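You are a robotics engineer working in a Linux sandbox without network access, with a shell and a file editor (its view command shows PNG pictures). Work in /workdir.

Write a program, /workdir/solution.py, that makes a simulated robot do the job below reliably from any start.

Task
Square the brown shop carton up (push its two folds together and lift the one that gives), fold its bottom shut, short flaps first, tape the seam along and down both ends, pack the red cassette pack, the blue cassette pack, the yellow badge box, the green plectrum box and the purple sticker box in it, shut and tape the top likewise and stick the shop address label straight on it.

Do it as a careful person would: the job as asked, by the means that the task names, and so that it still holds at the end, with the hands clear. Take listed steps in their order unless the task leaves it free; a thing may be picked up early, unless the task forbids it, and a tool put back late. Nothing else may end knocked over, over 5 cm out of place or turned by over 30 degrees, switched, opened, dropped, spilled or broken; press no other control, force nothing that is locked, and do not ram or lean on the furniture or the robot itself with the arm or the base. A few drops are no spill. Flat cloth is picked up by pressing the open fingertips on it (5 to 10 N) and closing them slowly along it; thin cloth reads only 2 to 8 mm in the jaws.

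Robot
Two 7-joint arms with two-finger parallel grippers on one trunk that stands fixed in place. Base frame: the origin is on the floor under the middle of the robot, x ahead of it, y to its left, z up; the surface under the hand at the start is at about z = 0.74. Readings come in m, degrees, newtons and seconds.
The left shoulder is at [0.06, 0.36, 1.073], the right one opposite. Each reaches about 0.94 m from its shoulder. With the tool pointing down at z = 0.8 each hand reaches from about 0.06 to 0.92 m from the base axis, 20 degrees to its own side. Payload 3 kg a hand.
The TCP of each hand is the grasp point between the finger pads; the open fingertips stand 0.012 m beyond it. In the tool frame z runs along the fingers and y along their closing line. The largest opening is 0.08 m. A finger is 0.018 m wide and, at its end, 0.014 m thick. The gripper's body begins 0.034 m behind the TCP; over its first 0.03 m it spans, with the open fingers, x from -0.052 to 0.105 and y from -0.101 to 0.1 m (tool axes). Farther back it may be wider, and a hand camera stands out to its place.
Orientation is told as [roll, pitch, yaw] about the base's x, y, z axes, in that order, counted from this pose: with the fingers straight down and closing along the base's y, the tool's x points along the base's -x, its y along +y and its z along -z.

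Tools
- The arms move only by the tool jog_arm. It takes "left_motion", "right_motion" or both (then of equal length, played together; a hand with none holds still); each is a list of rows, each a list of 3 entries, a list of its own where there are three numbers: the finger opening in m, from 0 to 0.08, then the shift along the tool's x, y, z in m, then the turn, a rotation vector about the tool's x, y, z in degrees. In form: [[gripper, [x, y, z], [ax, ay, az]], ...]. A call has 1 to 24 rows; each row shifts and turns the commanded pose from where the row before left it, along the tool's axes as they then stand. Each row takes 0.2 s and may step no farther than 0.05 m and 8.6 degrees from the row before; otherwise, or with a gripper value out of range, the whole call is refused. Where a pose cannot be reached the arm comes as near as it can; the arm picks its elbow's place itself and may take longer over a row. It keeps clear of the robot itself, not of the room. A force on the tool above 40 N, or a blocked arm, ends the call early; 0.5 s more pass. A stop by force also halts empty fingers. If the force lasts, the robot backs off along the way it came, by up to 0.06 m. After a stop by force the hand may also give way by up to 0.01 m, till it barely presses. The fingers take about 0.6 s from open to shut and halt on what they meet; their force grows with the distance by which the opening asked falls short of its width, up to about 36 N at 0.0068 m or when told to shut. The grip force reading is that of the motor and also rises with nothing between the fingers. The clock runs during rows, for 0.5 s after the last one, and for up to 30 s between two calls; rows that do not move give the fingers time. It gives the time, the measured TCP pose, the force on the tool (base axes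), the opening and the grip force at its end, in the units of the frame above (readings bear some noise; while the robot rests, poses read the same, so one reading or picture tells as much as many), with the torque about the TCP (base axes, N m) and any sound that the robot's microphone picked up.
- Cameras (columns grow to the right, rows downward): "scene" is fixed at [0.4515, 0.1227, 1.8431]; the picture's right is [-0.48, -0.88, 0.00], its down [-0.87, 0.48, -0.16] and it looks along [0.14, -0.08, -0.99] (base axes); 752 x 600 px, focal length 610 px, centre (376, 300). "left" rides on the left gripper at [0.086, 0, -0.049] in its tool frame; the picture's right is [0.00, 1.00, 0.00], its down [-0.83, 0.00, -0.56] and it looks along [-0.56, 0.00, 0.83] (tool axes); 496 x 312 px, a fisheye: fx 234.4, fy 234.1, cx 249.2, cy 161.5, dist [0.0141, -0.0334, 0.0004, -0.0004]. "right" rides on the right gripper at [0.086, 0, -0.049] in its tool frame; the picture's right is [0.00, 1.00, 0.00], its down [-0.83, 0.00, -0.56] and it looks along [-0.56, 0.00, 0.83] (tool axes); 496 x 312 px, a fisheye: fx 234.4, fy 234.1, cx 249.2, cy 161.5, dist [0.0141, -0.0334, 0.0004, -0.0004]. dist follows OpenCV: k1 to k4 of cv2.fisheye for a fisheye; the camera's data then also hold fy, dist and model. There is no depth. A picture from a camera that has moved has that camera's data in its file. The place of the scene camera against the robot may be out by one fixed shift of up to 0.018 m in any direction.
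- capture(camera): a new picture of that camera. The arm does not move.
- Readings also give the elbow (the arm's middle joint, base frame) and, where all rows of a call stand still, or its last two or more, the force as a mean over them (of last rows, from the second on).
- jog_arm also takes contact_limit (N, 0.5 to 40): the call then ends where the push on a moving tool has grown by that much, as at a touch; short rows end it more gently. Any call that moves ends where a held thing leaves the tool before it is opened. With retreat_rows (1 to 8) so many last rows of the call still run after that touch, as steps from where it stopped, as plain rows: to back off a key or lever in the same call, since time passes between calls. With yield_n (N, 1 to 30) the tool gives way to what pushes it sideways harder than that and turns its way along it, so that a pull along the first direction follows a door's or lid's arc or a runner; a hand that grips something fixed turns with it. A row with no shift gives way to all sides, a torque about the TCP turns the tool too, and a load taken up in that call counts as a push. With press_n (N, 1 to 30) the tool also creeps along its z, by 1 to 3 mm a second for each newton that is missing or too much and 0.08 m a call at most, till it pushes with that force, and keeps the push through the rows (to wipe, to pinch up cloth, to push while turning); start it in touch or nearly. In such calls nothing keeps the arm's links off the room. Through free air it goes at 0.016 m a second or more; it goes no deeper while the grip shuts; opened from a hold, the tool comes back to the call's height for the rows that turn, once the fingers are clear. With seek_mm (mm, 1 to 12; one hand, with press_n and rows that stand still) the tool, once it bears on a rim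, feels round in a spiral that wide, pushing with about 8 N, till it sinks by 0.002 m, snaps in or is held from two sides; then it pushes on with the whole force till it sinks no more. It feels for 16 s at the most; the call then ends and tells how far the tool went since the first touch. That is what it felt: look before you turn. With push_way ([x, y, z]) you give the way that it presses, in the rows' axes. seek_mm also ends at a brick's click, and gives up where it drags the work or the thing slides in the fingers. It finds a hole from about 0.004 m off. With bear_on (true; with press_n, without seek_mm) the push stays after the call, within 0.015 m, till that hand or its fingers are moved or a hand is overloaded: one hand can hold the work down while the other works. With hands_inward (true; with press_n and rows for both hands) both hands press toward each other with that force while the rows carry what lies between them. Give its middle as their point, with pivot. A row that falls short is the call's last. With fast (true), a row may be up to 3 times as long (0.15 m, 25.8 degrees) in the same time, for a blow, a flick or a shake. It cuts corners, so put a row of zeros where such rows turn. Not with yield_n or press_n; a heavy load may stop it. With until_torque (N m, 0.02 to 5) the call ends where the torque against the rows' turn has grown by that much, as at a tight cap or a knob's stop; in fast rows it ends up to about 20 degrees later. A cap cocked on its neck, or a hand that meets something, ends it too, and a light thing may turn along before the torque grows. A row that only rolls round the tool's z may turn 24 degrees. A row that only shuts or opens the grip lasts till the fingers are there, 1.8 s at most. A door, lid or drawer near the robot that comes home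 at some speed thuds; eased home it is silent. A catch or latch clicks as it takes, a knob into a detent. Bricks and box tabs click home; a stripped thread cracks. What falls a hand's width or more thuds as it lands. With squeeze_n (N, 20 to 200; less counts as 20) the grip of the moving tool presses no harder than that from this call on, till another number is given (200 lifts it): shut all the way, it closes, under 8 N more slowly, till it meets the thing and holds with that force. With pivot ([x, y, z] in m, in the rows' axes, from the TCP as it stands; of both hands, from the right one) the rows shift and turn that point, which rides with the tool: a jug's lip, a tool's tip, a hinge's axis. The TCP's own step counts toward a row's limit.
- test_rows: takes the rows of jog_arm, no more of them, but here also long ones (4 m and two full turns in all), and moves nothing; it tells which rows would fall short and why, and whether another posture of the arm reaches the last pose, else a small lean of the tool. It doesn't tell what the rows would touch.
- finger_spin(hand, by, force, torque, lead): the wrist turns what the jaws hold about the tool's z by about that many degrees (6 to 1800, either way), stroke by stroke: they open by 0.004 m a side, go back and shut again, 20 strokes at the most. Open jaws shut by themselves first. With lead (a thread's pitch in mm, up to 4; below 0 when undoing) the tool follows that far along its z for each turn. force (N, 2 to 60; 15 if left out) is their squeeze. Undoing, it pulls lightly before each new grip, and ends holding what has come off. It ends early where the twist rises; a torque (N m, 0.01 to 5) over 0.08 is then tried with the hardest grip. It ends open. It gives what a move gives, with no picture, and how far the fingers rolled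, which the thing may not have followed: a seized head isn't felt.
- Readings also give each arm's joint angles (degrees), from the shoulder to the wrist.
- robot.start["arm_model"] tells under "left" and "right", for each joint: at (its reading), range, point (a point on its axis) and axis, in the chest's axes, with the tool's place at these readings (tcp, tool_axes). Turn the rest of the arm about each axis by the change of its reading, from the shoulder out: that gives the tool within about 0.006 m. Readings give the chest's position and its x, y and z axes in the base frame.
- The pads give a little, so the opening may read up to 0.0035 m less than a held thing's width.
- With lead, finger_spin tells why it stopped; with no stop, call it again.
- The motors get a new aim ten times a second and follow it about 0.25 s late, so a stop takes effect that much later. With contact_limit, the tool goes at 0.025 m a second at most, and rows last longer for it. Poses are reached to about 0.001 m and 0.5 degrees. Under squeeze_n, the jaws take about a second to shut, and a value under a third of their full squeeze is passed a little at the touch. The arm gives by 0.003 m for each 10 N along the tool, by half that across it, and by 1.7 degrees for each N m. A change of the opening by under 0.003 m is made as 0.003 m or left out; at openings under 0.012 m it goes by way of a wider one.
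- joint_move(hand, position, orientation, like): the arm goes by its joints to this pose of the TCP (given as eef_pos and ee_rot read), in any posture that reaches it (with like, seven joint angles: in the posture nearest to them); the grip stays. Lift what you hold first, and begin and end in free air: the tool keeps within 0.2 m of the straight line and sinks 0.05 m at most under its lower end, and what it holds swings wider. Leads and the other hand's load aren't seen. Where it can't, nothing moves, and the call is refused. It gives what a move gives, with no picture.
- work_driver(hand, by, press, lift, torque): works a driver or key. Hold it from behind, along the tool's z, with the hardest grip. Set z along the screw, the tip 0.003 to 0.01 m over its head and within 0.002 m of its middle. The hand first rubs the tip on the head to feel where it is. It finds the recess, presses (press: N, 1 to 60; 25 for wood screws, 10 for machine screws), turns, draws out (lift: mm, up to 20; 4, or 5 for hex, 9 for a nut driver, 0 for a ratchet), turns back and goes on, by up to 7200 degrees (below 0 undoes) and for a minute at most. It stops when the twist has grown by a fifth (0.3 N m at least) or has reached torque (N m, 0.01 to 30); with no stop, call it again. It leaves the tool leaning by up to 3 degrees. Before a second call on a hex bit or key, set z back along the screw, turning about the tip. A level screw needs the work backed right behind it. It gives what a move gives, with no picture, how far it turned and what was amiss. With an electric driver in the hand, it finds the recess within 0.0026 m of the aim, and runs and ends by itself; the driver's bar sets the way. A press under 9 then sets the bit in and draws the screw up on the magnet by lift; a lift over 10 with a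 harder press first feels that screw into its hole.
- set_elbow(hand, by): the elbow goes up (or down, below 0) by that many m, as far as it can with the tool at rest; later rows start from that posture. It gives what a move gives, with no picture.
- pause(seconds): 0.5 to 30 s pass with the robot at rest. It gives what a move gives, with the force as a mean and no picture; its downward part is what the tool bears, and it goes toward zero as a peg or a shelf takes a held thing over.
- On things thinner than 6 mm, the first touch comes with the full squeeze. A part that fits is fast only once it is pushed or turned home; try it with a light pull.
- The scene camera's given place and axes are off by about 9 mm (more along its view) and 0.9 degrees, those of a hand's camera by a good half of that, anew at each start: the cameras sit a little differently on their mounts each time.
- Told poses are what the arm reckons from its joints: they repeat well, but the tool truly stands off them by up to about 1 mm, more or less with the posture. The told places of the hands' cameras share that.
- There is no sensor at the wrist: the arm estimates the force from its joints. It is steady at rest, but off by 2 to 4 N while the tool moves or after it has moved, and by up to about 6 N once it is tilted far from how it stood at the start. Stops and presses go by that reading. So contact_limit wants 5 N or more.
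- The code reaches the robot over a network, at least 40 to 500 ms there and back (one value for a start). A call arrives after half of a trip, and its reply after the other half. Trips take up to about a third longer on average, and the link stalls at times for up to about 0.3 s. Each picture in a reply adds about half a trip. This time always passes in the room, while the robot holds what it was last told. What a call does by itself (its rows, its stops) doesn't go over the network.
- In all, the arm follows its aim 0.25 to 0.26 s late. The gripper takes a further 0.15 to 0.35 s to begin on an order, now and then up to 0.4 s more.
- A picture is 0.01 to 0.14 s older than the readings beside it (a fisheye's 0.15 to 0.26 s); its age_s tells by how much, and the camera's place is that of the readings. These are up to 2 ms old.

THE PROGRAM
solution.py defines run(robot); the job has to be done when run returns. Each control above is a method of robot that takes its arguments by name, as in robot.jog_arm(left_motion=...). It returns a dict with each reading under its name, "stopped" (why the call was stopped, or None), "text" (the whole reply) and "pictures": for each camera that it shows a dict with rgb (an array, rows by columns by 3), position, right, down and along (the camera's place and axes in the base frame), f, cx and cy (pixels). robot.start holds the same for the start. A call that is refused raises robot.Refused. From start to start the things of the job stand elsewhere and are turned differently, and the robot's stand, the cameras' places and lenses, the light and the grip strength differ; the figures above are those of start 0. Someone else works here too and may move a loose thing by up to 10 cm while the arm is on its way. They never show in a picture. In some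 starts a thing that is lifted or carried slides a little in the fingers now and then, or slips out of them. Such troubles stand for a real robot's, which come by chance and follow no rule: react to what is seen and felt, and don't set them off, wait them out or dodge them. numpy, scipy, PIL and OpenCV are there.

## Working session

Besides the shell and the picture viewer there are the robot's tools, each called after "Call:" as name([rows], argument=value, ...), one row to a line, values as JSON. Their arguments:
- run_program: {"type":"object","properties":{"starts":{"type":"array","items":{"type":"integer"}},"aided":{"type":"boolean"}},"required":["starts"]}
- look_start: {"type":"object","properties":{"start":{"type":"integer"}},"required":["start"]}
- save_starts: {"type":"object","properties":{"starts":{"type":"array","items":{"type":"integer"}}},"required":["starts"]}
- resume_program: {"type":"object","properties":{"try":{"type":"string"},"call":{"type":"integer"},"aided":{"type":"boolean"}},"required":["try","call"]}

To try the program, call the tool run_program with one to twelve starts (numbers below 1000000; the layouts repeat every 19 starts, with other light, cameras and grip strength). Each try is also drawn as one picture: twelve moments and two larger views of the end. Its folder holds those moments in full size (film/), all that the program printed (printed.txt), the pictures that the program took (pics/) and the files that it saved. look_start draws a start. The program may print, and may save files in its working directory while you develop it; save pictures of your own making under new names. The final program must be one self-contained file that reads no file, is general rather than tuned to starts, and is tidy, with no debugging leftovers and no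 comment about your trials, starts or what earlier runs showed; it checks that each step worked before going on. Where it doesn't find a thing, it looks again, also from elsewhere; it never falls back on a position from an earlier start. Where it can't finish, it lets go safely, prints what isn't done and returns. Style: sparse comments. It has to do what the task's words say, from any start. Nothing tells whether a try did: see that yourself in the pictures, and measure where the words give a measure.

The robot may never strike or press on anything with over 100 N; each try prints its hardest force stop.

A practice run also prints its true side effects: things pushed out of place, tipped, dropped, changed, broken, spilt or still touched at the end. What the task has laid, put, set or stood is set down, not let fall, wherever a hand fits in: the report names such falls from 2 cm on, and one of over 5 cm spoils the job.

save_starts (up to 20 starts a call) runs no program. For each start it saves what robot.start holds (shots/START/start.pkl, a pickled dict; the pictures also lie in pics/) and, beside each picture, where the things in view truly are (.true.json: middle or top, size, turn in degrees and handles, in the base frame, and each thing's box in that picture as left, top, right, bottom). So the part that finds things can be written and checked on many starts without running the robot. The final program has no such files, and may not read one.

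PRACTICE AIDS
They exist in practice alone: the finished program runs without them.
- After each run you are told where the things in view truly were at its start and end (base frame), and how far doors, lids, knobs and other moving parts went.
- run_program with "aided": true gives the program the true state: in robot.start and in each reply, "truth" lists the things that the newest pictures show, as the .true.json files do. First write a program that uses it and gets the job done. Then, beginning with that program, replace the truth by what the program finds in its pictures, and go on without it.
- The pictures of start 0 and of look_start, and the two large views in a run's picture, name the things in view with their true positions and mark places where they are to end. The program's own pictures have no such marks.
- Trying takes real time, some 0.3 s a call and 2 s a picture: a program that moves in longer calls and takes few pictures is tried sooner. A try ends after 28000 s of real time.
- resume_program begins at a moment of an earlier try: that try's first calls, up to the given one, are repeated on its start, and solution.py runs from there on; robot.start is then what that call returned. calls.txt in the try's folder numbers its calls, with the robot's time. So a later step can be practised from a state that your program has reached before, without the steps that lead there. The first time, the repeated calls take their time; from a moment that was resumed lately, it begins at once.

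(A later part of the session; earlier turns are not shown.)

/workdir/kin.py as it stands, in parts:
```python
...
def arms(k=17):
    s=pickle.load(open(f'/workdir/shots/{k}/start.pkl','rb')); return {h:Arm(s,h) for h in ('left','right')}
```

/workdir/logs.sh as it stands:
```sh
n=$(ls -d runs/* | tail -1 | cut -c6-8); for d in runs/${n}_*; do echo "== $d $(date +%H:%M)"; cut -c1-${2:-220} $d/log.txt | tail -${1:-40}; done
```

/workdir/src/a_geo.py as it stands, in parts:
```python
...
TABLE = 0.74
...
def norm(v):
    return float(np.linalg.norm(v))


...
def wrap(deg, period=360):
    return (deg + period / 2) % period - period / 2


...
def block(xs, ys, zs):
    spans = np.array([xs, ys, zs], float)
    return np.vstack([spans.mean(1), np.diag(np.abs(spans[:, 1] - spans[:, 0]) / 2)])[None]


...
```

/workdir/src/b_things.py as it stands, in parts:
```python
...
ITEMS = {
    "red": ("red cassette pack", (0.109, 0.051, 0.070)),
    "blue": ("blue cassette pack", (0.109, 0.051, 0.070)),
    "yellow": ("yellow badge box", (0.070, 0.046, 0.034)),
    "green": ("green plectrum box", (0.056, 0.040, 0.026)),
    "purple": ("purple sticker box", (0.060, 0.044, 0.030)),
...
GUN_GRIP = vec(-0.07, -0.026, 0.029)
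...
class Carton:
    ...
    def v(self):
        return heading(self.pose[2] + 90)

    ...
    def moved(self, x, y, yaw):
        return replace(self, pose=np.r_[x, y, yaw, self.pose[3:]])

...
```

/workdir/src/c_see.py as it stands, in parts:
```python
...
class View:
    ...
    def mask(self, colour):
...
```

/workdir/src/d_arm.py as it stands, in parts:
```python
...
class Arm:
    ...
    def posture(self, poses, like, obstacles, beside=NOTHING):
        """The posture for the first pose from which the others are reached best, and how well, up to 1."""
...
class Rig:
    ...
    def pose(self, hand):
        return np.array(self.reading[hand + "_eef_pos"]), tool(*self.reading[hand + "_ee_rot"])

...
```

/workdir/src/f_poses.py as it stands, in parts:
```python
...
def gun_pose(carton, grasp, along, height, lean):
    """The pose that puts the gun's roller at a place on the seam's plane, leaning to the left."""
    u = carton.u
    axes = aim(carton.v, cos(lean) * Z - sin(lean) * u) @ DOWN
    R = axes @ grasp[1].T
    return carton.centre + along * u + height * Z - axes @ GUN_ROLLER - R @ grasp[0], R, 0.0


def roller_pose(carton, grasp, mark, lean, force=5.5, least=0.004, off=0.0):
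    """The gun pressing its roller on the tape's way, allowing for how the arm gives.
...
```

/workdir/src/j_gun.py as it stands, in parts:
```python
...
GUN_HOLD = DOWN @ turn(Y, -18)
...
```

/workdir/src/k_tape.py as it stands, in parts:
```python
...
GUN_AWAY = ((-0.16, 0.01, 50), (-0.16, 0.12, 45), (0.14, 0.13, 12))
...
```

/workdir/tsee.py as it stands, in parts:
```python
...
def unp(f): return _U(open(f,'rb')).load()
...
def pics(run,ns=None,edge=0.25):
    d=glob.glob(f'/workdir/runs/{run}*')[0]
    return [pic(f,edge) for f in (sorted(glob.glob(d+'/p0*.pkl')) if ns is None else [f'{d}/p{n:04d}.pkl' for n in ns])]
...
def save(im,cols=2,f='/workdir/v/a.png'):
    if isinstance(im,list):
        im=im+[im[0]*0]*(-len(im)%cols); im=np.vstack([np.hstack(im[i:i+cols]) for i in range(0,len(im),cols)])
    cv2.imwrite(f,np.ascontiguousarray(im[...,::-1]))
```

```bash
cd /workdir; ./logs.sh 200 170 | grep -v "fit n\|refind\|feel_table" 
```

```text
== runs/112_start17 19:19
[0] find the things n0 t0 cpu0
  find_gun n9 red:-1,-1,1?
  find_label n9 shop:-0,-2,0
[1] make room for the carton n10 t12 cpu3
  plan n10 [  0.485  -0.06  -90.   ] slide 0.143 edge 0.316 wall 0.73
  pick['red'] n24 left 180 0 0 0.29 w0.0510
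[2] square the carton up n55 t84 cpu11
  bend_corners[87] n79 
  open_up n79 
  bend_corners[np.float64(85.09311173800786)] n99 
[3] turn it bottom up n107 t188 cpu15
  flip[1] n129 
[4] fold its bottom shut n130 t227 cpu16
  fold_flaps n186 
[5] tape its bottom n187 t332 cpu17
  find_gun n190 red:-1,-0,1
  take_gun n195 {'centre': [0.621, -0.436, 0.82], 'yaw': 29.0, 'tilt': 0}
  pinch_seam n208 
  bear_on[5, 10] n212 -0.0011 F[ 0.3 -2.7  6.1] ['heard: rip, rip, rip']
  bear_on[4.5, 8.5] n228 0.0071 F[0.  8.1 9.5] ['heard: rip, rip', 'heard: rip', 'heard: rip']
   .237 gap-1 y0.44 R 464 133 1036 F2,-0,-4 q40,17,26,118,-96,72,-80 
   .238 gap-3 y0.44 R 465 124 1039 F3,-1,-4 q39,15,26,120,-96,70,-78 
  run_tape n241 ['heard: snap']
  lay_gun n255 {'centre': [0.619, -0.437, 0.769], 'yaw': 30.0, 'tilt': 0}
  taped n263 False
  !! n263 Setback('the strip of tape is not whole') seal:2352
  taped n273 False
  find_gun n277 red:-1,-0,-0
  take_gun n282 {'centre': [0.617, -0.437, 0.819], 'yaw': 30.0, 'tilt': 0}
  pinch_seam n295 
  bear_on[5, 10] n298 0.0000 F[ 1.8 -6.5  6.3] ['heard: rip, rip, rip']
  bear_on[4.5, 8.5] n312 -0.0008 F[ 2.2  4.7 -2.3] ['heard: rip, rip, rip', 'heard: rip', 'heard: rip']
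  run_tape n322 ['heard: snap']
  lay_gun n336 {'centre': [0.622, -0.435, 0.769], 'yaw': 30.0, 'tilt': 0}
  taped n344 True
[6] turn it upright n345 t633 cpu21
  flip[-1] n367 
  flip[-1] n377 
[7] spread its top flaps n378 t689 cpu22
  bend_flaps[False, -1, np.float64(-0.9805671671537683), 125, 60] n387 
   .391 gap-8 y0.44 L 428 -36 914 F-1,-1,3 q19,10,27,140,-2,16,-44 R 535 -83 914 F-1,-1,-1 q-2,16,29,126,13,42,-72 
  bend_flaps[True, -1, np.float64(-1.332330373855098), 110, 45] n394 
[8] pack the red cassette pack n402 t743 cpu23
  pick['red'] n413 left 180 0 0 0.29 w0.0510
  pack['red'] n424 
[9] pack the blue cassette pack n425 t783 cpu24
  pick['blue'] n435 left 0 0 0 0.29 w0.0510
  pack['blue'] n448 
[10] pack the yellow badge box n449 t820 cpu24
  pick['yellow'] n458 left 0 0 0 0.29 w0.0450
   STOP 465 stopped in row 12 (left hand): the force on the tool changed by as much as was asked; the commanded pose now lies on the
  !! n465 Setback('the yellow badge box does not go into the carton') <lambda>:2547>g:2656>pack:2031
   STOP 470 stopped in row 5 (left hand): the force on the tool changed by as much as was asked; the commanded pose now lies on the 
  pick['yellow'] n492 left 180 0 0 0.29 w0.0450
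   STOP 498 stopped in row 12 (left hand): the force on the tool changed by as much as was asked; the commanded pose now lies on the
  !! n498 Setback('the yellow badge box does not go into the carton') <lambda>:2547>g:2656>pack:2031
   STOP 503 stopped in row 5 (left hand): the force on the tool changed by as much as was asked; the commanded pose now lies on the 
  pick['yellow'] n525 left 180 0 0 0.29 w0.0450
   STOP 531 stopped in row 12 (left hand): the force on the tool changed by as much as was asked; the commanded pose now lies on the
  pack['yellow'] n536 
[11] pack the green plectrum box n537 t959 cpu26
  pick['green'] n546 left 0 0 -9 0.29 w0.0390
  pack['green'] n558 
[12] pack the purple sticker box n559 t994 cpu27
  pick['purple'] n570 right 0 0 0 0.29 w0.0430
   STOP 580 stopped in row 13 (right hand): the force on the tool changed by as much as was asked; the commanded pose now lies on th
  pack['purple'] n585 
[13] fold its top shut n586 t1037 cpu27
  bend_flaps[True, 1, np.float64(79.43394432579447), -13, 30] n601 
  bend_flaps[False, 1, np.float64(87.61530897140454), -2, 30] n607 
  fold_flaps n655 
[14] tape its top n656 t1178 cpu29
  find_gun n659 red:-1,0,-0
  take_gun n664 {'centre': [0.622, -0.434, 0.819], 'yaw': 30.0, 'tilt': 0}
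  pinch_seam n677 
  bear_on[5, 10] n680 0.0000 F[ 0.2 -4.8  7.3] ['heard: rip, snap, rip', 'heard: snap, rip, rip, rip']
  bear_on[4.5, 8.5] n693 0.0039 F[0.8 6.2 7.6] ['heard: rip, rip, rip', 'heard: rip, rip, rip', 'heard: rip']
   STOP 699 stopped in row 4 (right hand): the force on the tool passed its limit at 43 N (the readings are from after the stop); th
   .699 gap51 y0.44 R 482 178 949 F1,-3,-3 q-70,-52,125,103,-55,49,-101 
  !! n699 Setback('stopped in row 4 (right hand): the force on the tool passed its limit at 43 N (the readings are from after the stop); the commanded pose is now the mea
   STOP 713 stopped in row 5 (right hand): the force on the tool changed by as much as was asked; the commanded pose now lies on the
  lay_gun n716 {'centre': [0.618, -0.438, 0.769], 'yaw': 30.0, 'tilt': 0}
  taped n729 False
  find_gun n733 red tape gun:-
  find_gun n738 red:-4,1,-1
  find_gun n742 red:-1,0,-0
  take_gun n747 {'centre': [0.617, -0.437, 0.819], 'yaw': 30.0, 'tilt': 0}
  pinch_seam n761 
  bear_on[5, 10] n764 0.0000 F[-0.6 -4.   5.7] ['heard: rip, snap, rip', 'heard: snap, rip, rip, rip']
  bear_on[4.5, 8.5] n775 0.0000 F[0.8 5.9 0.4] ['heard: rip, rip', 'heard: rip', 'heard: rip']
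  run_tape n784 ['heard: rip', 'heard: rip', 'heard: snap']
   STOP 795 stopped in row 5 (right hand): the force on the tool changed by as much as was asked; the commanded pose now lies on the
  lay_gun n798 {'centre': [0.623, -0.435, 0.769], 'yaw': 30.0, 'tilt': 0}
  taped n806 True
[15] stick the label on n807 t1468 cpu34
  plan_label n807 0.0 left -1 [-79. -65. 112. 136. 145.  12.  24.]
  find_label n815 shop:-1,2,0
  take_label n821 {'centre': [0.616, 0.284, 0.962], 'yaw': -74.0, 'tilt': 49, 'foot_top_z': [0.921, 1.004]}
  lay_label n845 {'centre': [0.514, -0.093, 0.84], 'yaw': 174.0, 'tilt': 0, 'foot_top_z': [0.84, 0.84]}
  check_label n854 {'centre': [0.514, -0.093, 0.84], 'yaw': 174.0, 'tilt': 0, 'foot_top_z': [0.84, 0.84]}
[16] clear the hands n855 t1568 cpu36
end n859 t1576
== runs/112_start7 19:19
[0] find the things n0 t0 cpu0
  find_gun n9 red tape gun:-
  find_label n9 shop:-1,0,-0
[1] make room for the carton n16 t23 cpu3
  plan n16 [  0.44  -0.14 -90.  ] slide 0.07 edge 0.224 wall 0.56
  pick['blue'] n25 left 180 0 9 0.29 w0.0511
   STOP 30 stopped in row 5 (left hand): the force on the tool changed by as much as was asked; the commanded pose now lies on the 
  pick['yellow'] n47 right 0 0 0 0.29 w0.0449
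  pick['green'] n67 left 90 0 -9 0.29 w0.0546
   STOP 74 stopped in row 5 (left hand): the force on the tool changed by as much as was asked; the commanded pose now lies on the 
  pick['purple'] n89 right 0 0 0 0.29 w0.0429
   STOP 93 stopped in row 5 (right hand): the force on the tool changed by as much as was asked; the commanded pose now lies on the
[2] square the carton up n121 t214 cpu12
  bend_corners[87] n145 
  open_up n145 
  bend_corners[np.float64(85.74511003108948)] n166 
[3] turn it bottom up n174 t331 cpu17
  flip[1] n196 
  true_up n206 
  true_up n216 
[4] fold its bottom shut n217 t410 cpu18
  fold_flaps n272 
[5] tape its bottom n273 t523 cpu19
  find_gun n277 red:-0,1,1
  take_gun n282 {'centre': [0.424, -0.555, 0.82], 'yaw': 11.0, 'tilt': 0}
   REFUSED joint_move it found no way there; nothing moved
  pinch_seam n292 
  bear_on[5, 10] n296 0.0013 F[3.2 0.1 7.4] ['heard: rip', 'heard: rip, rip']
  bear_on[4.5, 8.5] n308 0.0010 F[ 2.   7.3 -2.4] ['heard: rip, rip, rip, rip', 'heard: rip, rip, rip, rip', 'heard: rip']
  run_tape n317 ['heard: snap']
   STOP 329 stopped in row 5 (right hand): the force on the tool changed by as much as was asked; the commanded pose now lies on the
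  lay_gun n332 {'centre': [0.424, -0.555, 0.769], 'yaw': 11.0, 'tilt': 0}
  taped n341 True
[6] turn it upright n342 t673 cpu22
  flip[-1] n364 
  flip[-1] n374 
[7] spread its top flaps n375 t737 cpu23
  bend_flaps[False, -1, np.float64(0.040158410083120266), 125, 60] n384 
   .388 gap-0 y0.44 L 384 -114 915 F-0,0,-0 q25,15,29,133,-17,18,-24 R 490 -160 915 F-2,0,1 q123,-17,-103,140,-1,39,-69 
  bend_flaps[True, -1, np.float64(-1.267200709741456), 110, 45] n391 
[8] pack the red cassette pack n400 t799 cpu24
  pick['red'] n413 left 180 0 0 0.29 w0.0511
  pack['red'] n424 
[9] pack the blue cassette pack n425 t844 cpu24
  pick['blue'] n433 left 180 0 0 0.29 w0.0511
  pack['blue'] n444 
[10] pack the yellow badge box n445 t881 cpu25
  pick['yellow'] n458 right 0 0 0 0.29 w0.0449
   STOP 468 stopped in row 13 (right hand): the force on the tool changed by as much as was asked; the commanded pose now lies on th
  pack['yellow'] n473 
[11] pack the green plectrum box n474 t932 cpu25
  pick['green'] n484 left 0 0 0 0.29 w0.0390
  pack['green'] n498 
[12] pack the purple sticker box n499 t978 cpu26
  pick['purple'] n512 right 0 0 0 0.29 w0.0429
   STOP 519 stopped in row 13 (right hand): the force on the tool changed by as much as was asked; the commanded pose now lies on th
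  pack['purple'] n524 
[13] fold its top shut n525 t1025 cpu26
  bend_flaps[True, 1, np.float64(80.40717175332517), -13, 30] n539 
  bend_flaps[False, 1, np.float64(87.88236012524914), -2, 30] n545 
  fold_flaps n594 
[14] tape its top n595 t1179 cpu28
  find_gun n599 red:-0,1,0
  take_gun n604 {'centre': [0.424, -0.554, 0.819], 'yaw': 11.0, 'tilt': 0}
  !! n604 Setback("out of the right arm's reach") seal:2350>tape:2329>travel:1060>travel:996
   STOP 611 stopped in row 5 (right hand): the force on the tool changed by as much as was asked; the commanded pose now lies on the
  lay_gun n614 {'centre': [0.425, -0.555, 0.769], 'yaw': 11.0, 'tilt': 0}
  find_gun n626 red:-1,1,-0
  take_gun n631 {'centre': [0.424, -0.553, 0.819], 'yaw': 11.0, 'tilt': 0}
  !! n631 Setback("out of the right arm's reach") seal:2350>tape:2329>travel:1060>travel:996
  lay_gun n641 {'centre': [0.423, -0.555, 0.769], 'yaw': 11.0, 'tilt': 0}
  find_gun n652 red:-0,1,0
  take_gun n657 {'centre': [0.422, -0.554, 0.819], 'yaw': 11.0, 'tilt': 0}
  !! n657 Setback("out of the right arm's reach") seal:2350>tape:2329>travel:1060>travel:996
```

```bash
cd /workdir
grep -n "fit n\|^\[" runs/112_start7/log.txt | cut -c1-150 | sed -n 8,60p
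```

```text
30:  fit n173 m0.99 r1 0.413 -0.140 -89.5 w88 0 0 -2 0 -1 1 -1 0 | err -0,1,1,0.0 88 b 0 0 0 0? t 0 0 0 0?
31:[3] turn it bottom up n174 t331 cpu17
32:  fit n186 m0.98 r1 0.412 -0.138 -89.2 w88 -1 -1 -1 -1 0 -1 0 0 | err 2,2,1,-0.3 88 b 0 0 0 0? t 0 0 0 0?
33:  fit n196 m0.97 r2 0.439 -0.139 -89.9 w85 -1 0 0 -1 -1 0 1 0 | err 1,2,1,-0.1 85 b 0 0 0 0 t 0 0 0? 0?
35:  fit n206 m0.98 r2 0.439 -0.138 -89.8 w97 -1 1 0 -1 -1 0 1 0 | err 1,2,1,0.1 98 b 0 0 0 0 t 0 0 1? 0?
37:  fit n216 m0.97 r2 0.438 -0.137 -89.7 w83 -1 0 0 -1 -1 0 1 0 | err 1,2,1,-0.3 83 b 0 0 0 0 t 0 0 1? 0?
39:[4] fold its bottom shut n217 t410 cpu18
40:  fit n229 m0.99 r2 0.439 -0.138 -89.9 w83 -1 -1 0 -1 0 0 3 2 | err 0,1,1,-0.1 83 b 0 0 0 0 t 0? 0 1? 0?
41:  fit n272 m0.98 r2 0.430 -0.130 -86.2 w88 82 77 48 49 1 0 4 2 | err 0,1,1,-0.2 88 b 89 89 49 49 t 0 -0? 1? 1?
43:[5] tape its bottom n273 t523 cpu19
47:  fit n289 m0.99 r2 0.431 -0.131 -86.3 w88 82 79 49 50 -1 0 4 2 | err -1,1,1,-0.1 88 b 89 89 49 49 t 0? -0? 1? 1?
54:  fit n341 m0.98 r2 0.429 -0.130 -85.9 w88 83 90 90 90 0 0 4 2 | err 0,1,1,0.0 88 b 90 90 90 90 t 0 -0 1? 1?
56:[6] turn it upright n342 t673 cpu22
57:  fit n354 m0.98 r2 0.429 -0.129 -85.6 w88 90 90 90 90 -1 0 1 2 | err 1,1,1,-0.3 88 b 90 90 90 90 t 0 -0 1? 1?
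58:  fit n364 m0.98 r1 0.408 -0.139 -90.2 w88 90 90 90 90 0 -1 2 2 | err 1,1,1,-0.4 88 b 90 90 90 90? t 0 -0 1 1?
60:  fit n374 m0.98 r0 0.437 -0.137 -90.0 w88 90 90 90 90 0 0 1 1 | err 1,2,0,-0.5 88 b 90 90 90? 90? t 0 -0 1 1
62:[7] spread its top flaps n375 t737 cpu23
66:  fit n399 m0.98 r0 0.437 -0.138 -91.2 w88 90 90 90 90 -65 -66 -57 -57 | err -0,1,0,-0.1 88 b 90? 90? 90? 90? t -66 -67 -58 -59
67:[8] pack the red cassette pack n400 t799 cpu24
70:  fit n417 m0.99 r0 0.438 -0.136 -91.2 w88 90 90 90 90 -63 -63 -56 -56 | err 2,-0,0,-0.1 88 b 90? 90 90? 90? t -66 -67 -58 -59
72:[9] pack the blue cassette pack n425 t844 cpu24
75:  fit n437 m1.00 r0 0.437 -0.136 -91.2 w88 90 90 90 90 -60 -63 -55 -56 | err 1,1,0,-0.1 88 b 90 90? 90? 90? t -66 -67 -58 -59
77:[10] pack the yellow badge box n445 t881 cpu25
80:  fit n466 m0.99 r0 0.437 -0.137 -91.1 w88 90 90 90 90 -62 -65 -58 -56 | err -0,1,0,-0.2 88 b 90? 90? 90? 90 t -66 -67 -58 -59
83:[11] pack the green plectrum box n474 t932 cpu25
86:  fit n491 m0.99 r0 0.438 -0.136 -91.2 w88 90 90 90 90 -61 -62 -57 -56 | err 1,0,0,-0.1 88 b 90? 90? 90? 90 t -66 -67 -58 -59
88:[12] pack the purple sticker box n499 t978 cpu26
91:  fit n517 m0.95 r0 0.437 -0.138 -91.1 w88 90 90 90 90 -64 -64 -56 -57 | err -1,0,0,-0.2 88 b 90? 90? 90 90? t -66 -67 -58 -59
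94:[13] fold its top shut n525 t1025 cpu26
95:  fit n531 m0.97 r0 0.437 -0.138 -91.3 w88 90 90 90 90 -65 -66 -57 -57 | err -1,0,0,-0.0 88 b 90? 90? 90? 90? t -66 -67 -58 -59
98:  fit n552 m0.99 r0 0.437 -0.137 -92.7 w87 90 90 90 90 -18 -20 -6 -5 | err 0,1,0,0.2 88 b 90? 90? 90? 90? t -18 -21 -6 -5
99:  fit n594 m0.97 r0 0.434 -0.137 -92.7 w88 90 90 90 90 122 83 40 40 | err -0,0,0,0.1 88 b 90? 90? 90? 90? t 88 88 41 40
101:[14] tape its top n595 t1179 cpu28
107:  fit n622 m0.98 r0 0.434 -0.137 -92.7 w88 90 90 90 90 134 84 40 40 | err -0,0,0,0.1 88 b 90? 90? 90? 90? t 88 88 41 40
112:  fit n648 m0.98 r0 0.434 -0.137 -92.7 w88 90 90 90 90 136 84 40 40 | err 0,0,0,0.1 88 b 90? 90? 90? 90? t 88 88 41 40
```

View /workdir/runs/112_start17/film.png

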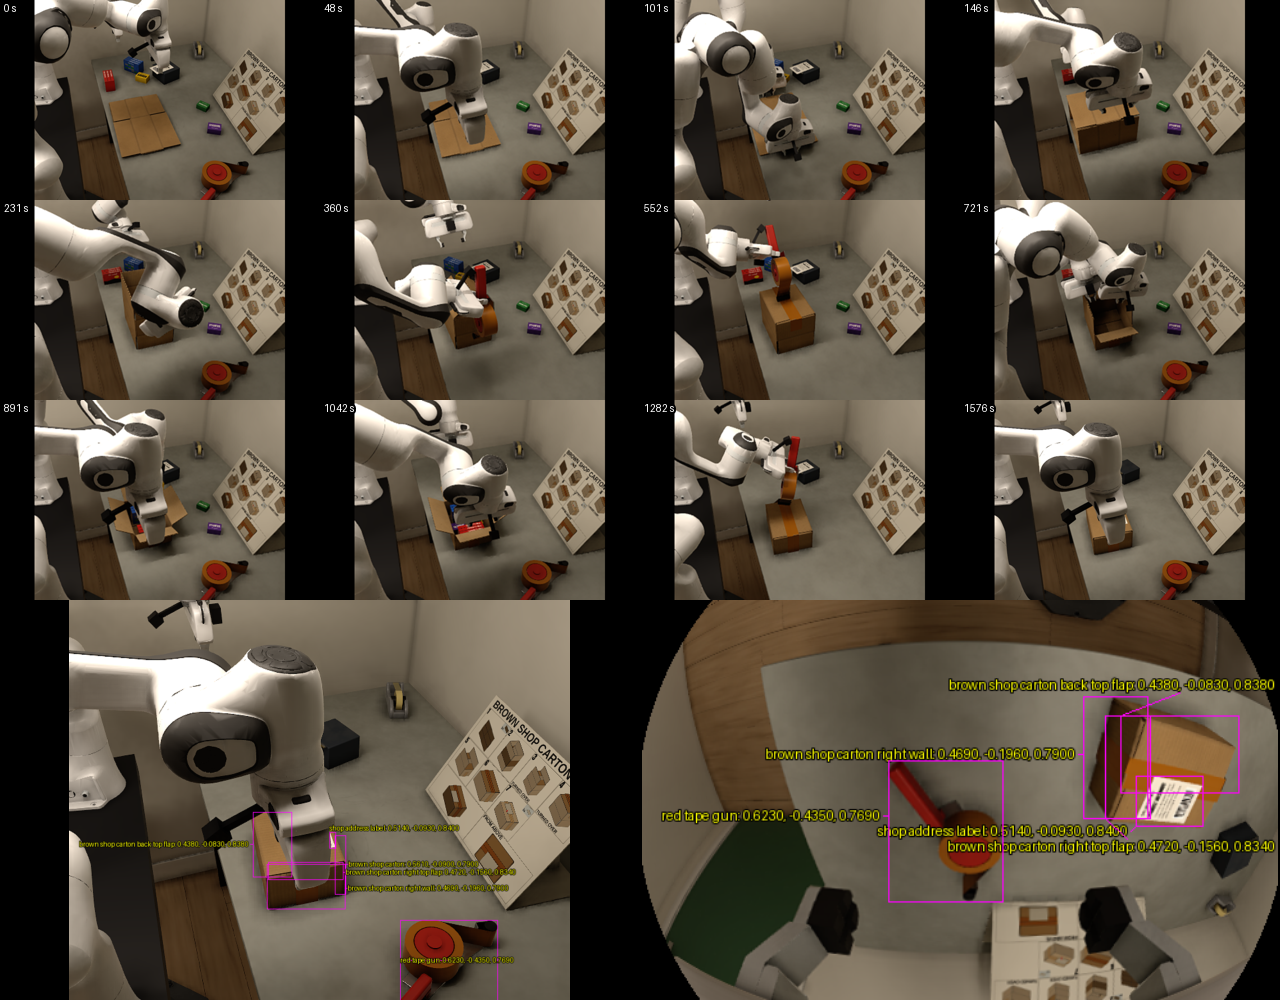

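```bash
cd /workdir; ls runs/112_start17/p0*.pkl | sed 's/.*p0//;s/.pkl//' | tr '\n' ' '; python3 - <<'E'
import sys; sys.path.insert(0,'/workdir')
from tsee import *
vs=pics('112_start17',[262,263,728,729,805,806])
def crop(v):
    c=v.T['brown shop carton right wall']['centre'] if 0 else None
    im=np.clip(v.rgb*130,0,255).astype(np.uint8)
    m=v.mask('card')&v.over_table; ys,xs=np.nonzero(m); cx,cy=int(np.median(xs)),int(np.median(ys))
    cx=np.clip(cx,100,396); cy=np.clip(cy,100,212)
    return cv2.resize(im[cy-100:cy+100,cx-100:cx+100],None,fx=1.8,fy=1.8,interpolation=cv2.INTER_CUBIC)
ims=[crop(v) for v in vs]
save([ims[i] for i in (0,2,4,1,3,5)],3)
E
```

```text
002 003 005 006 008 009 018 021 033 041 042 053 054 059 060 087 088 105 106 118 119 128 129 142 143 185 186 190 204 262 263 267 268 272 273 277 291 343 344 356 357 366 367 376 377 400 401 407 410 417 424 429 432 441 448 452 455 463 474 480 481 486 489 496 507 513 514 519 522 529 536 540 543 551 558 564 567 578 585 591 592 613 614 654 655 659 673 723 724 728 729 733 738 742 757 805 806 815 821 828 853 854 
```

View /workdir/v/a.png

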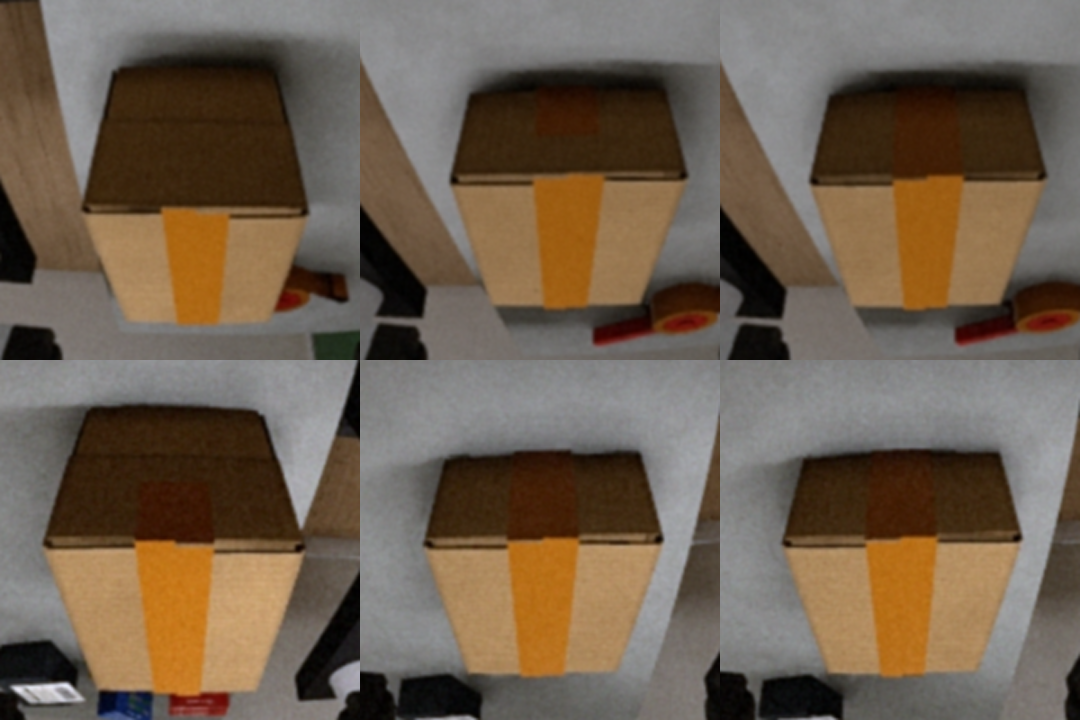

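```bash
cd /workdir; cat dev.py; ls runs/112_start17 | grep -v "^p0"; sed -n '215,217p' runs/112_start17/calls.txt | cut -c1-400; ls runs/112_start17/film runs/112_start17/pics | head -30
```

```text
import pickle, traceback, time as _time, os, sys
np.set_printoptions(linewidth=220,suppress=True,precision=3)
def say(*a):
    with open('log.txt','a') as f: print(*a,file=f)
class Spy:
    """counts calls, keeps truth and pictures"""
    def __init__(s,robot):
        s._r=robot; s.start=robot.start; s.Refused=robot.Refused; s.n=0; s.T={}; s.seen=set(); s.t=0; s.note(robot.start); s.last=robot.start; s.pics=[]
    def note(s,r):
        s.seen=set(); s.t=r.get('time',s.t)
        for t in r.get('truth',[]):
            n=t['name'].replace('brown shop carton ','').replace('brown shop ',''); s.T[n]=t; s.seen.add(n)
    def __getattr__(s,name):
        if name.startswith('_'): raise AttributeError(name)
        def f(**k):
            try: r=getattr(s._r,name)(**k)
            except s.Refused as e: say('   REFUSED',name,str(e)[:200]); raise
            s.n+=1; s.note(r); s.last=r
            if r.get('stopped'): say('   STOP',s.n,r['stopped'][:120])
            return r
        return f
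SPY=None
def tv(n,k='centre'): return np.array(SPY.T[n][k],float)
def err(th,n,per=180,off=vec(0,0,0),dy=0):
    if not th or n not in SPY.T: return f'{n}:-'
    t=SPY.T[n]; d=(th.foot+turn(Z,th.pose[2])@off-tv(n))*1000
    return f"{n.split()[0]}:{d[0]:.0f},{d[1]:.0f},{wrap(th.pose[2]-t.get('yaw',0)-dy,per):.0f}"+('' if n in SPY.seen else '?')
def dumpjob(job,name):
    r=job.rig.robot; job.rig.robot=None
    try: pickle.dump(dict(job=job.__dict__,n=SPY.n+getattr(SPY,'n0',0),T=SPY.T),open(f'{name}.pkl','wb'))
    finally: job.rig.robot=r
_pic=Rig.picture
def _picture(self,hand,*a):
    p=_pic(self,hand,*a); k={a:(np.array(b) if a=='rgb' else b) for a,b in p[0].items()}
    pickle.dump(dict(pic=k,hand=hand,body=p[2],mount=p[1].mount,grey=p[1].grey,T={n:SPY.T[n] for n in SPY.seen}),open(f'p{SPY.n:04d}.pkl','wb')); return p
Rig.picture=_picture
calls.txt
film
film.png
log.txt
pics
printed.txt
s1.pkl
s10.pkl
s11.pkl
s12.pkl
s13.pkl
s14.pkl
s15.pkl
s16.pkl
s2.pkl
s3.pkl
s4.pkl
s5.pkl
s6.pkl
s7.pkl
s8.pkl
s9.pkl
solution.py
215 384.9 s jog_arm
216 386.8 s joint_move
217 388.7 s joint_move
runs/112_start17/film:
00_0s.png
01_48s.png
02_101s.png
03_146s.png
04_231s.png
05_360s.png
06_552s.png
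07_721s.png
08_891s.png
09_1042s.png
10_1282s.png
11_1576s.png

runs/112_start17/pics:
000_left.json
000_left.png
000_right.json
000_right.png
000_scene.json
000_scene.png
002_left.json
002_left.png
003_right.json
003_right.png
005_left.json
005_left.png
006_right.json
006_right.png
009_left.json
```

```bash
cd /workdir; grep -h "fit n" runs/112_start17/log.txt | cut -c1-130 | awk '{n=substr($2,2)+0; if((n>180&&n<350)||(n>650&&n<810))print}'; grep -h "bear_on\[4" runs/1{05,06,07,09,12}*/log.txt runs/099*/log.txt| cut -c1-60; grep -h "bear_on\[5" runs/1{05,06,07,09,12}*/log.txt runs/099*/log.txt| cut -c1-140; grep "!! n699" runs/112_start17/log.txt | rev | cut -c1-90 | rev; cat runs/112_start17/printed.txt | head
```

```text
  fit n186 m0.99 r2 0.476 -0.055 -86.9 w88 90 91 49 48 0 0 3 2 | err -1,2,1,0.2 88 b 89 89 49 49 t 0 -0? 1? -1?
  fit n204 m1.00 r2 0.476 -0.056 -87.2 w88 90 91 49 49 0 0 2 2 | err -3,2,1,0.5 88 b 89 89 49 49 t 0? -0? 1? -1?
  fit n263 m0.99 r2 0.475 -0.081 -86.2 w88 72 90 90 89 0 0 4 3 | err -1,1,1,0.1 88 b 90 90 90 90 t 0? -0 1? -1?
  fit n268 m0.99 r2 0.475 -0.081 -86.3 w88 67 90 90 89 0 0 4 3 | err -2,1,1,0.1 88 b 90 90 90 90 t 0 -0 1? -1?
  fit n273 m0.99 r2 0.475 -0.081 -86.3 w88 67 90 90 89 0 0 4 3 | err -2,1,1,0.2 88 b 90 90 90 90 t 0 -0 1? -1?
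  fit n291 m0.99 r2 0.475 -0.082 -86.5 w87 69 90 91 90 0 0 4 3 | err -2,2,1,0.4 88 b 90 90 90 90 t 0? -0? 1? -1?
  fit n344 m0.99 r2 0.475 -0.082 -86.2 w88 67 90 89 89 0 0 4 3 | err -2,1,1,0.0 88 b 90 90 90 90 t 0 -0 1? -1?
  fit n655 m0.98 r0 0.479 -0.060 -92.4 w88 90 90 90 90 114 82 40 40 | err -2,1,0,0.1 88 b 90 90 90? 90? t 88 88 40 40
  fit n673 m0.99 r0 0.479 -0.061 -92.6 w88 90 90 90 90 114 82 41 40 | err -3,2,0,0.3 88 b 90? 90 90? 90? t 88 88 40 40
  fit n724 m0.98 r0 0.478 -0.088 -95.7 w89 90 90 90 90 90 90 91 90 | err -2,1,0,0.3 88 b 90? 90 90? 90? t 90 90 90 90
  fit n729 m0.98 r0 0.478 -0.088 -95.7 w89 90 90 90 90 90 90 92 90 | err -2,1,0,0.3 88 b 90 90 90? 90? t 90 90 90 90
  fit n757 m0.99 r0 0.478 -0.088 -95.9 w88 90 90 90 90 90 90 93 93 | err -2,2,0,0.5 88 b 90? 90 90? 90? t 90 90 90 90
  fit n806 m0.99 r0 0.479 -0.090 -95.7 w88 90 90 90 90 90 90 89 90 | err -3,1,0,0.1 88 b 90 90 90? 90? t 90 90 90 90
  bear_on[4.5, 8.5] n235 0.0000 F[ 0.8  8.  -0.3] ['heard: r
  bear_on[4.5, 8.5] n216 0.0000 F[-0.1  7.1 -0.7] ['heard: r
  bear_on[4.5, 8.5] n591 0.0000 F[-0.5  6.5  0.4] ['heard: r
  bear_on[4.5, 8.5] n564 0.0000 F[0.6 6.9 0.8] ['heard: rip,
  bear_on[4.5, 8.5] n228 0.0071 F[0.  8.1 9.5] ['heard: rip,
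  bear_on[4.5, 8.5] n312 -0.0008 F[ 2.2  4.7 -2.3] ['heard: 
  bear_on[4.5, 8.5] n693 0.0039 F[0.8 6.2 7.6] ['heard: rip,
  bear_on[4.5, 8.5] n775 0.0000 F[0.8 5.9 0.4] ['heard: rip,
  bear_on[4.5, 8.5] n308 0.0010 F[ 2.   7.3 -2.4] ['heard: r
  bear_on[4.5, 8.5] n282 0.0000 F[ 1.2  7.  -3. ] ['heard: r
  bear_on[5, 10] n222 0.0000 F[ 1.6 -1.6  7.1] ['heard: rip', 'heard: rip, rip']
  bear_on[5, 10] n205 0.0000 F[ 1.  -1.4  7.8] ['heard: rip, rip, rip']
  bear_on[5, 10] n552 0.0000 F[ 0.2 -1.6  6.8] ['heard: rip', 'heard: rip, rip']
  bear_on[5, 10] n608 0.0000 F[-0.9 -0.5  5.9] ['heard: rip', 'heard: rip, rip']
  bear_on[5, 10] n580 0.0000 F[-0.2 -1.3  6.4] ['heard: rip', 'heard: rip, rip']
  bear_on[5, 10] n553 0.0000 F[-0.4 -1.3  7. ] ['heard: rip', 'heard: rip, rip']
  bear_on[5, 10] n212 -0.0011 F[ 0.3 -2.7  6.1] ['heard: rip, rip, rip']
  bear_on[5, 10] n298 0.0000 F[ 1.8 -6.5  6.3] ['heard: rip, rip, rip']
  bear_on[5, 10] n680 0.0000 F[ 0.2 -4.8  7.3] ['heard: rip, snap, rip', 'heard: snap, rip, rip, rip']
  bear_on[5, 10] n764 0.0000 F[-0.6 -4.   5.7] ['heard: rip, snap, rip', 'heard: snap, rip, rip, rip']
  bear_on[5, 10] n296 0.0013 F[3.2 0.1 7.4] ['heard: rip', 'heard: rip, rip']
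  bear_on[5, 10] n269 0.0000 F[-0.6  0.1  5.8] ['heard: rip', 'heard: rip, rip']bash: rev: command not found
bash: rev: command not found
```

```bash
cd /workdir; grep -n "10.8" -B6 -A6 ex.py | cut -c1-220; cat dry.py | cut -c1-200 | head -70; cat dr.sh
```

```text
"""kinematic dry run: python3 dry.py [layouts] [-v]"""
import sys,traceback,copy; sys.path.insert(0,'/workdir')
import os; os.environ['OMP_NUM_THREADS']=os.environ['OPENBLAS_NUM_THREADS']='1'
from tsee import *
import g_items,i_flaps,functools; print=functools.partial(print,flush=True)
class Fake:
    class Refused(Exception): pass
    def __init__(s,st):
        s.start=st; s.A={h:Arm(st,h) for h in HANDS}; s.q={h:np.array(st[h+'_joint angles'],float) for h in HANDS}; s.w={h:.08 for h in HANDS}; s.n=0; s.notes={}
        s.cmd={h:s.A[h].forward(s.q[h])[:2] for h in HANDS}; s.r=s.reply()
    def reply(s):
        r=dict(text='',stopped=None); s.n+=1
        for h in HANDS:
            p,R=s.A[h].forward(s.q[h])[:2]
            r.update({h+'_eef_pos':p,h+'_ee_rot':Rotation.from_matrix(R@DOWN).as_euler('xyz',degrees=True),h+'_force':np.zeros(3),h+'_width':s.w[h],h+'_joint angles':s.q[h].copy()})
        return r
    def note(s,what,v,lim):
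        if v<lim:
            fr=[f.name for f in traceback.extract_stack() if '/src/' in f.filename and f.name not in('call','play','go','move','both','shift','fingers','<lambda>')]
            k=what+'@'+'>'.join(fr[-2:] if fr[-1]!='travel' else [x for x in fr if x!='travel'][-1:]+['T']); s.notes[k]=min(v,s.notes.get(k,9e9))
    def check(s,hs):
        j=s.job; sh={h:s.A[h].shape(s.q[h],max(s.w[h],0)) for h in HANDS}
        if os.environ.get('V') and gap(*sh.values())<-.005:
            N='slab bump cam wrist f f f f upper elbow fore plate link7'.split(); g,a,b=min((gap(sh['left'][[a]],sh['right'][[b]]),a,b) for a in range(13) for b in range(13))
            print(s.n,[f'{f.name}:{f.lineno}' for f in traceback.extract_stack() if '/src/' in f.filename and 'd_arm' not in f.filename][-1],f'{g*1e3:.0f} L{N[a]} R{N[b]}',s.q['left'].round(),s.q['rig
        s.note('arms',gap(*sh.values())*1e3,5); s.note('wall',(j.rig.wall-corners(sh['left'])[:,1].max())*1e3,15)
        for h in hs:
            s.note('slack'+h[0]+str(np.argmin(np.minimum(s.q[h]-s.A[h].low,s.A[h].high-s.q[h]))+1),s.A[h].slack(s.q[h]),3)
            s.note('feeder',gap(sh[h],j.fixtures()[2:3])*1e3,2)
            if j.gun and not any(f.name in('take_gun','return_gun','lay_gun','release_gun') for f in traceback.extract_stack()) and not j.gun_grasp: s.note('gun',gap(sh[h],j.gun.body)*1e3,2)
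            if not any(f.name in('pick','set_down','pack') for f in traceback.extract_stack()):
                for c,t in j.items.items(): s.note(c,gap(sh[h],t.boxes())*1e3,2)
        if j.gun_grasp and any(f.name=='run_tape' for f in traceback.extract_stack()):
            g=placed(j.rig.load['right'],*s.A['right'].forward(s.q['right'])[:2]); s.note('gunleft',gap(g,sh['left'])*1e3,0); s.note('gunthings',gap(g,j.obstacles('gun','carton'))*1e3,3)
    def jog_arm(s,**k):
        hs=[h for h in HANDS if h+'_motion' in k]; n=len(k[hs[0]+'_motion'])
        for i in range(n):
            for h in hs:
                w,d,t=k[h+'_motion'][i]; p,R=s.cmd[h]
                if norm(d)>.05 or norm(t)>8.6 or not 0<=w<=.08: raise s.Refused(str((w,d,t)))
                s.cmd[h]=p+R@d,R@spun(t); s.w[h]=w; s.q[h]=s.A[h].follow([s.cmd[h]],s.q[h])[-1]
            if i%4==3 or i==n-1: s.check(hs)
        return s.reply()
    def joint_move(s,hand,position,orientation,like):
        s.cmd[hand]=np.array(position),tool(*orientation); q0=s.q[hand]; q1=s.A[hand].follow([s.cmd[hand]],np.array(like))[-1]
        for t in (.33,.66,1): s.q[hand]=q0+(q1-q0)*t; s.check([hand])
        return s.reply()
    def pause(s,seconds): return s.reply()
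class Dry(Job):
    def survey(s): s.over_flat_carton()
    def view(s,*a): return None
    def over_flat_carton(s):
        s.rig.picture=lambda *a:None
        for index in (0,1): s.rig.go(**{h:s.lookout(h,index) for h in HANDS})
        Job.over_flat_carton(s)
    def fit_carton(s,views,guesses,slack):
        s.carton=replace(guesses[0],pose=guesses[0].pose.copy())
        if s.carton.pose[3]>20: s.carton.pose[3]=90
    def refind(s,c,v=()): return s.items[c]
    def update_items(s,v): pass
    def find_gun(s,v): return s.gun
    def find_label(s,v): return s.label
    def check_hold(s): pass
    def check_gun(s): pass
    def holds(s,*a): return True
    def taped(s,*a): return s.carton.flaps[2]>80
    def check_label(s): s.see_carton()
    def bear_on(s,*a): return 0
    def see_flaps(s,e,*a,**k):
        s.carton.flaps[:]=e
printf '%s\n' "$@" | xargs -P2 -I{} sh -c 'D=1 W=400 python3 dry.py {} > /tmp/d{}.txt 2>&1'
for j in "$@"; do tail -${T:-7} /tmp/d$j.txt | sed -E 's/arms@[a-z_>T]+=-?[0-9] //g; s/arms@[a-z_>T]+=-?[0-9]$//' | cut -c1-${C:-260}; done
```

```bash
cd /workdir; cat > t7.py <<'E'
import sys; sys.path.insert(0,'/workdir')
from tsee import *
d=unp('runs/112_start7/s14.pkl'); J=d['job']; arm=J['rig'].arms['right']; c=J['carton']
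grasp=-GUN_HOLD.T@GUN_GRIP,GUN_HOLD.T
for lean in (8,57):
    p=gun_pose(c,grasp,0,0,lean)[0]-c.centre; print(lean,p@c.u,p[2],p@c.v,np.degrees(np.arctan2(-p@c.u,p[2])))
obst=block((0.22,1.2),(-1,1),(0,TABLE))
for roll in (0,):
  for yaw in (-97,-90,-83):
    print('roll',roll,'yaw',yaw)
    for x in np.arange(.42,.5,.015):
        row=[]
        for y in np.arange(-.16,-.03,.02):
            k=replace(c.moved(x,y,yaw),roll=roll)
            then = [roller_pose(k, grasp, *at) for at in ((-0.044, 8), (1, 8), (1.3, 8), (2, 57), (3, 70), (3.05, 70))]
            then += [gun_pose(k, grasp, *at) for at in ((-0.121, 0.0, 38), *GUN_AWAY)]
            row.append(max(arm.posture([gun_pose(k,grasp,a,.02,8),*then],'gun',obst)[1] for a in (.19,.15)))
        print('%.3f'%x,' '.join('%5.2f'%v for v in row))
E
time python3 t7.py
```

```text
8 0.008749101084351125 0.17845434494630774 -0.002999999999999996 -2.806799154341305
57 -0.12894127700141852 0.12367961467130895 -0.0029999999999999463 46.19320084565871
roll 0 yaw -97
0.420  -inf  -inf  -inf  -inf  -inf  0.26  0.44
0.435  -inf  -inf  -inf  -inf  0.43  0.53  0.65
0.450  -inf  -inf  0.36  0.46  0.58  0.69  0.87
0.465  0.35  0.43  0.52  0.72  0.85  0.98  0.97
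0.480  0.57  0.66  0.76  0.87  0.99  1.00  0.98
0.495  0.76  0.84  0.93  1.00  1.00  1.00  1.00
roll 0 yaw -90
0.420  -inf  -inf  -inf  -inf  0.36  0.49  0.63
0.435  -inf  0.18  0.28  0.39  0.51  0.64  0.88
0.450  0.17  0.34  0.50  0.62  0.74  0.88  1.00
0.465  0.28  0.47  0.65  0.79  0.90  1.00  0.97
0.480  0.30  0.55  0.77  0.96  1.00  1.00  1.00
0.495  0.27  0.61  0.84  0.96  1.00  1.00  1.00
roll 0 yaw -83
0.420  -inf  -inf  0.09  0.24  0.50  0.64  0.79
0.435  -inf  -inf  0.19  0.40  0.57  0.80  0.94
0.450  -inf  -inf  -inf  0.46  0.69  0.87  0.98
0.465  -inf  -inf  -inf  0.42  0.73  0.97  1.00
0.480  -inf  -inf  -inf  0.35  0.67  0.98  1.00
0.495  -inf  -inf  -inf  0.33  0.59  0.89  1.00
real	0m39.057s
user	0m39.171s
sys	0m0.064s
```

```bash
cd /workdir; python3 - <<'E'
import sys; sys.path.insert(0,'/workdir')
from tsee import *
for run,ns in (('112_start17',[424,448,463,496,536,558,585]),('112_start7',[444,473,498,524])):
    vs=pics(run,ns)
    for n,v in zip(ns,vs):
        T=v.T; w=[k for k in ('left wall','right wall','back wall','front wall') if k in T]
        c=unp(f'runs/{run}/s13.pkl')['job']['carton']
        print(run,n,*[f"{k.split()[0]}:{(np.array(T[k]['centre'])-c.centre)@c.u*1e3:.0f},{(np.array(T[k]['centre'])-c.centre)@c.v*1e3:.0f},{T[k]['centre'][2]*1e3:.0f},{wrap(T[k].get('yaw',0)-c.pose[2]-90,180):.0f},t{T[k].get('tilt')}" for k in [x[0] for x in ITEMS.values()] if k in T and norm(T[k]['centre']-c.centre)<.14])
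vs=pics('112_start17',[448,463,536,585])
save([cv2.resize(np.clip(v.rgb*130,0,255).astype(np.uint8),None,fx=1.1,fy=1.1) for v in vs],2)
E
```

```text
112_start17 424 red:64,-3,782,0,t0
112_start17 448 red:64,-3,782,0,t0 blue:-64,-3,782,-2,t0
112_start17 463 red:64,-3,782,0,t0 blue:-64,-3,782,-2,t0
112_start17 496 red:65,-2,782,-1,t0 blue:-64,-3,782,-1,t0
112_start17 536 red:69,-1,782,-4,t0 blue:-70,-3,782,3,t0 yellow:-1,36,761,0,t0
112_start17 558 red:69,-1,782,-4,t0 blue:-70,-3,782,3,t0 yellow:-1,36,761,0,t0 green:-0,32,791,0,t0
112_start17 585 red:74,-1,782,-1,t0 blue:-74,-2,782,0,t0 yellow:-1,36,761,0,t0 green:-0,32,791,0,t0 purple:-0,-40,759,0,t0
112_start7 444 red:72,-2,782,0,t0 blue:-64,-0,782,1,t0
112_start7 473 red:72,-2,782,0,t0 blue:-71,-1,782,4,t0 yellow:-0,33,761,1,t0
112_start7 498 red:72,-2,782,0,t0 blue:-71,-1,782,4,t0 yellow:-0,33,761,1,t0 green:-1,35,791,0,t0
112_start7 524 red:73,-2,782,0,t0 blue:-76,1,782,0,t0 yellow:-0,33,761,1,t0 green:-1,35,791,0,t0 purple:-1,-39,759,0,t0
```

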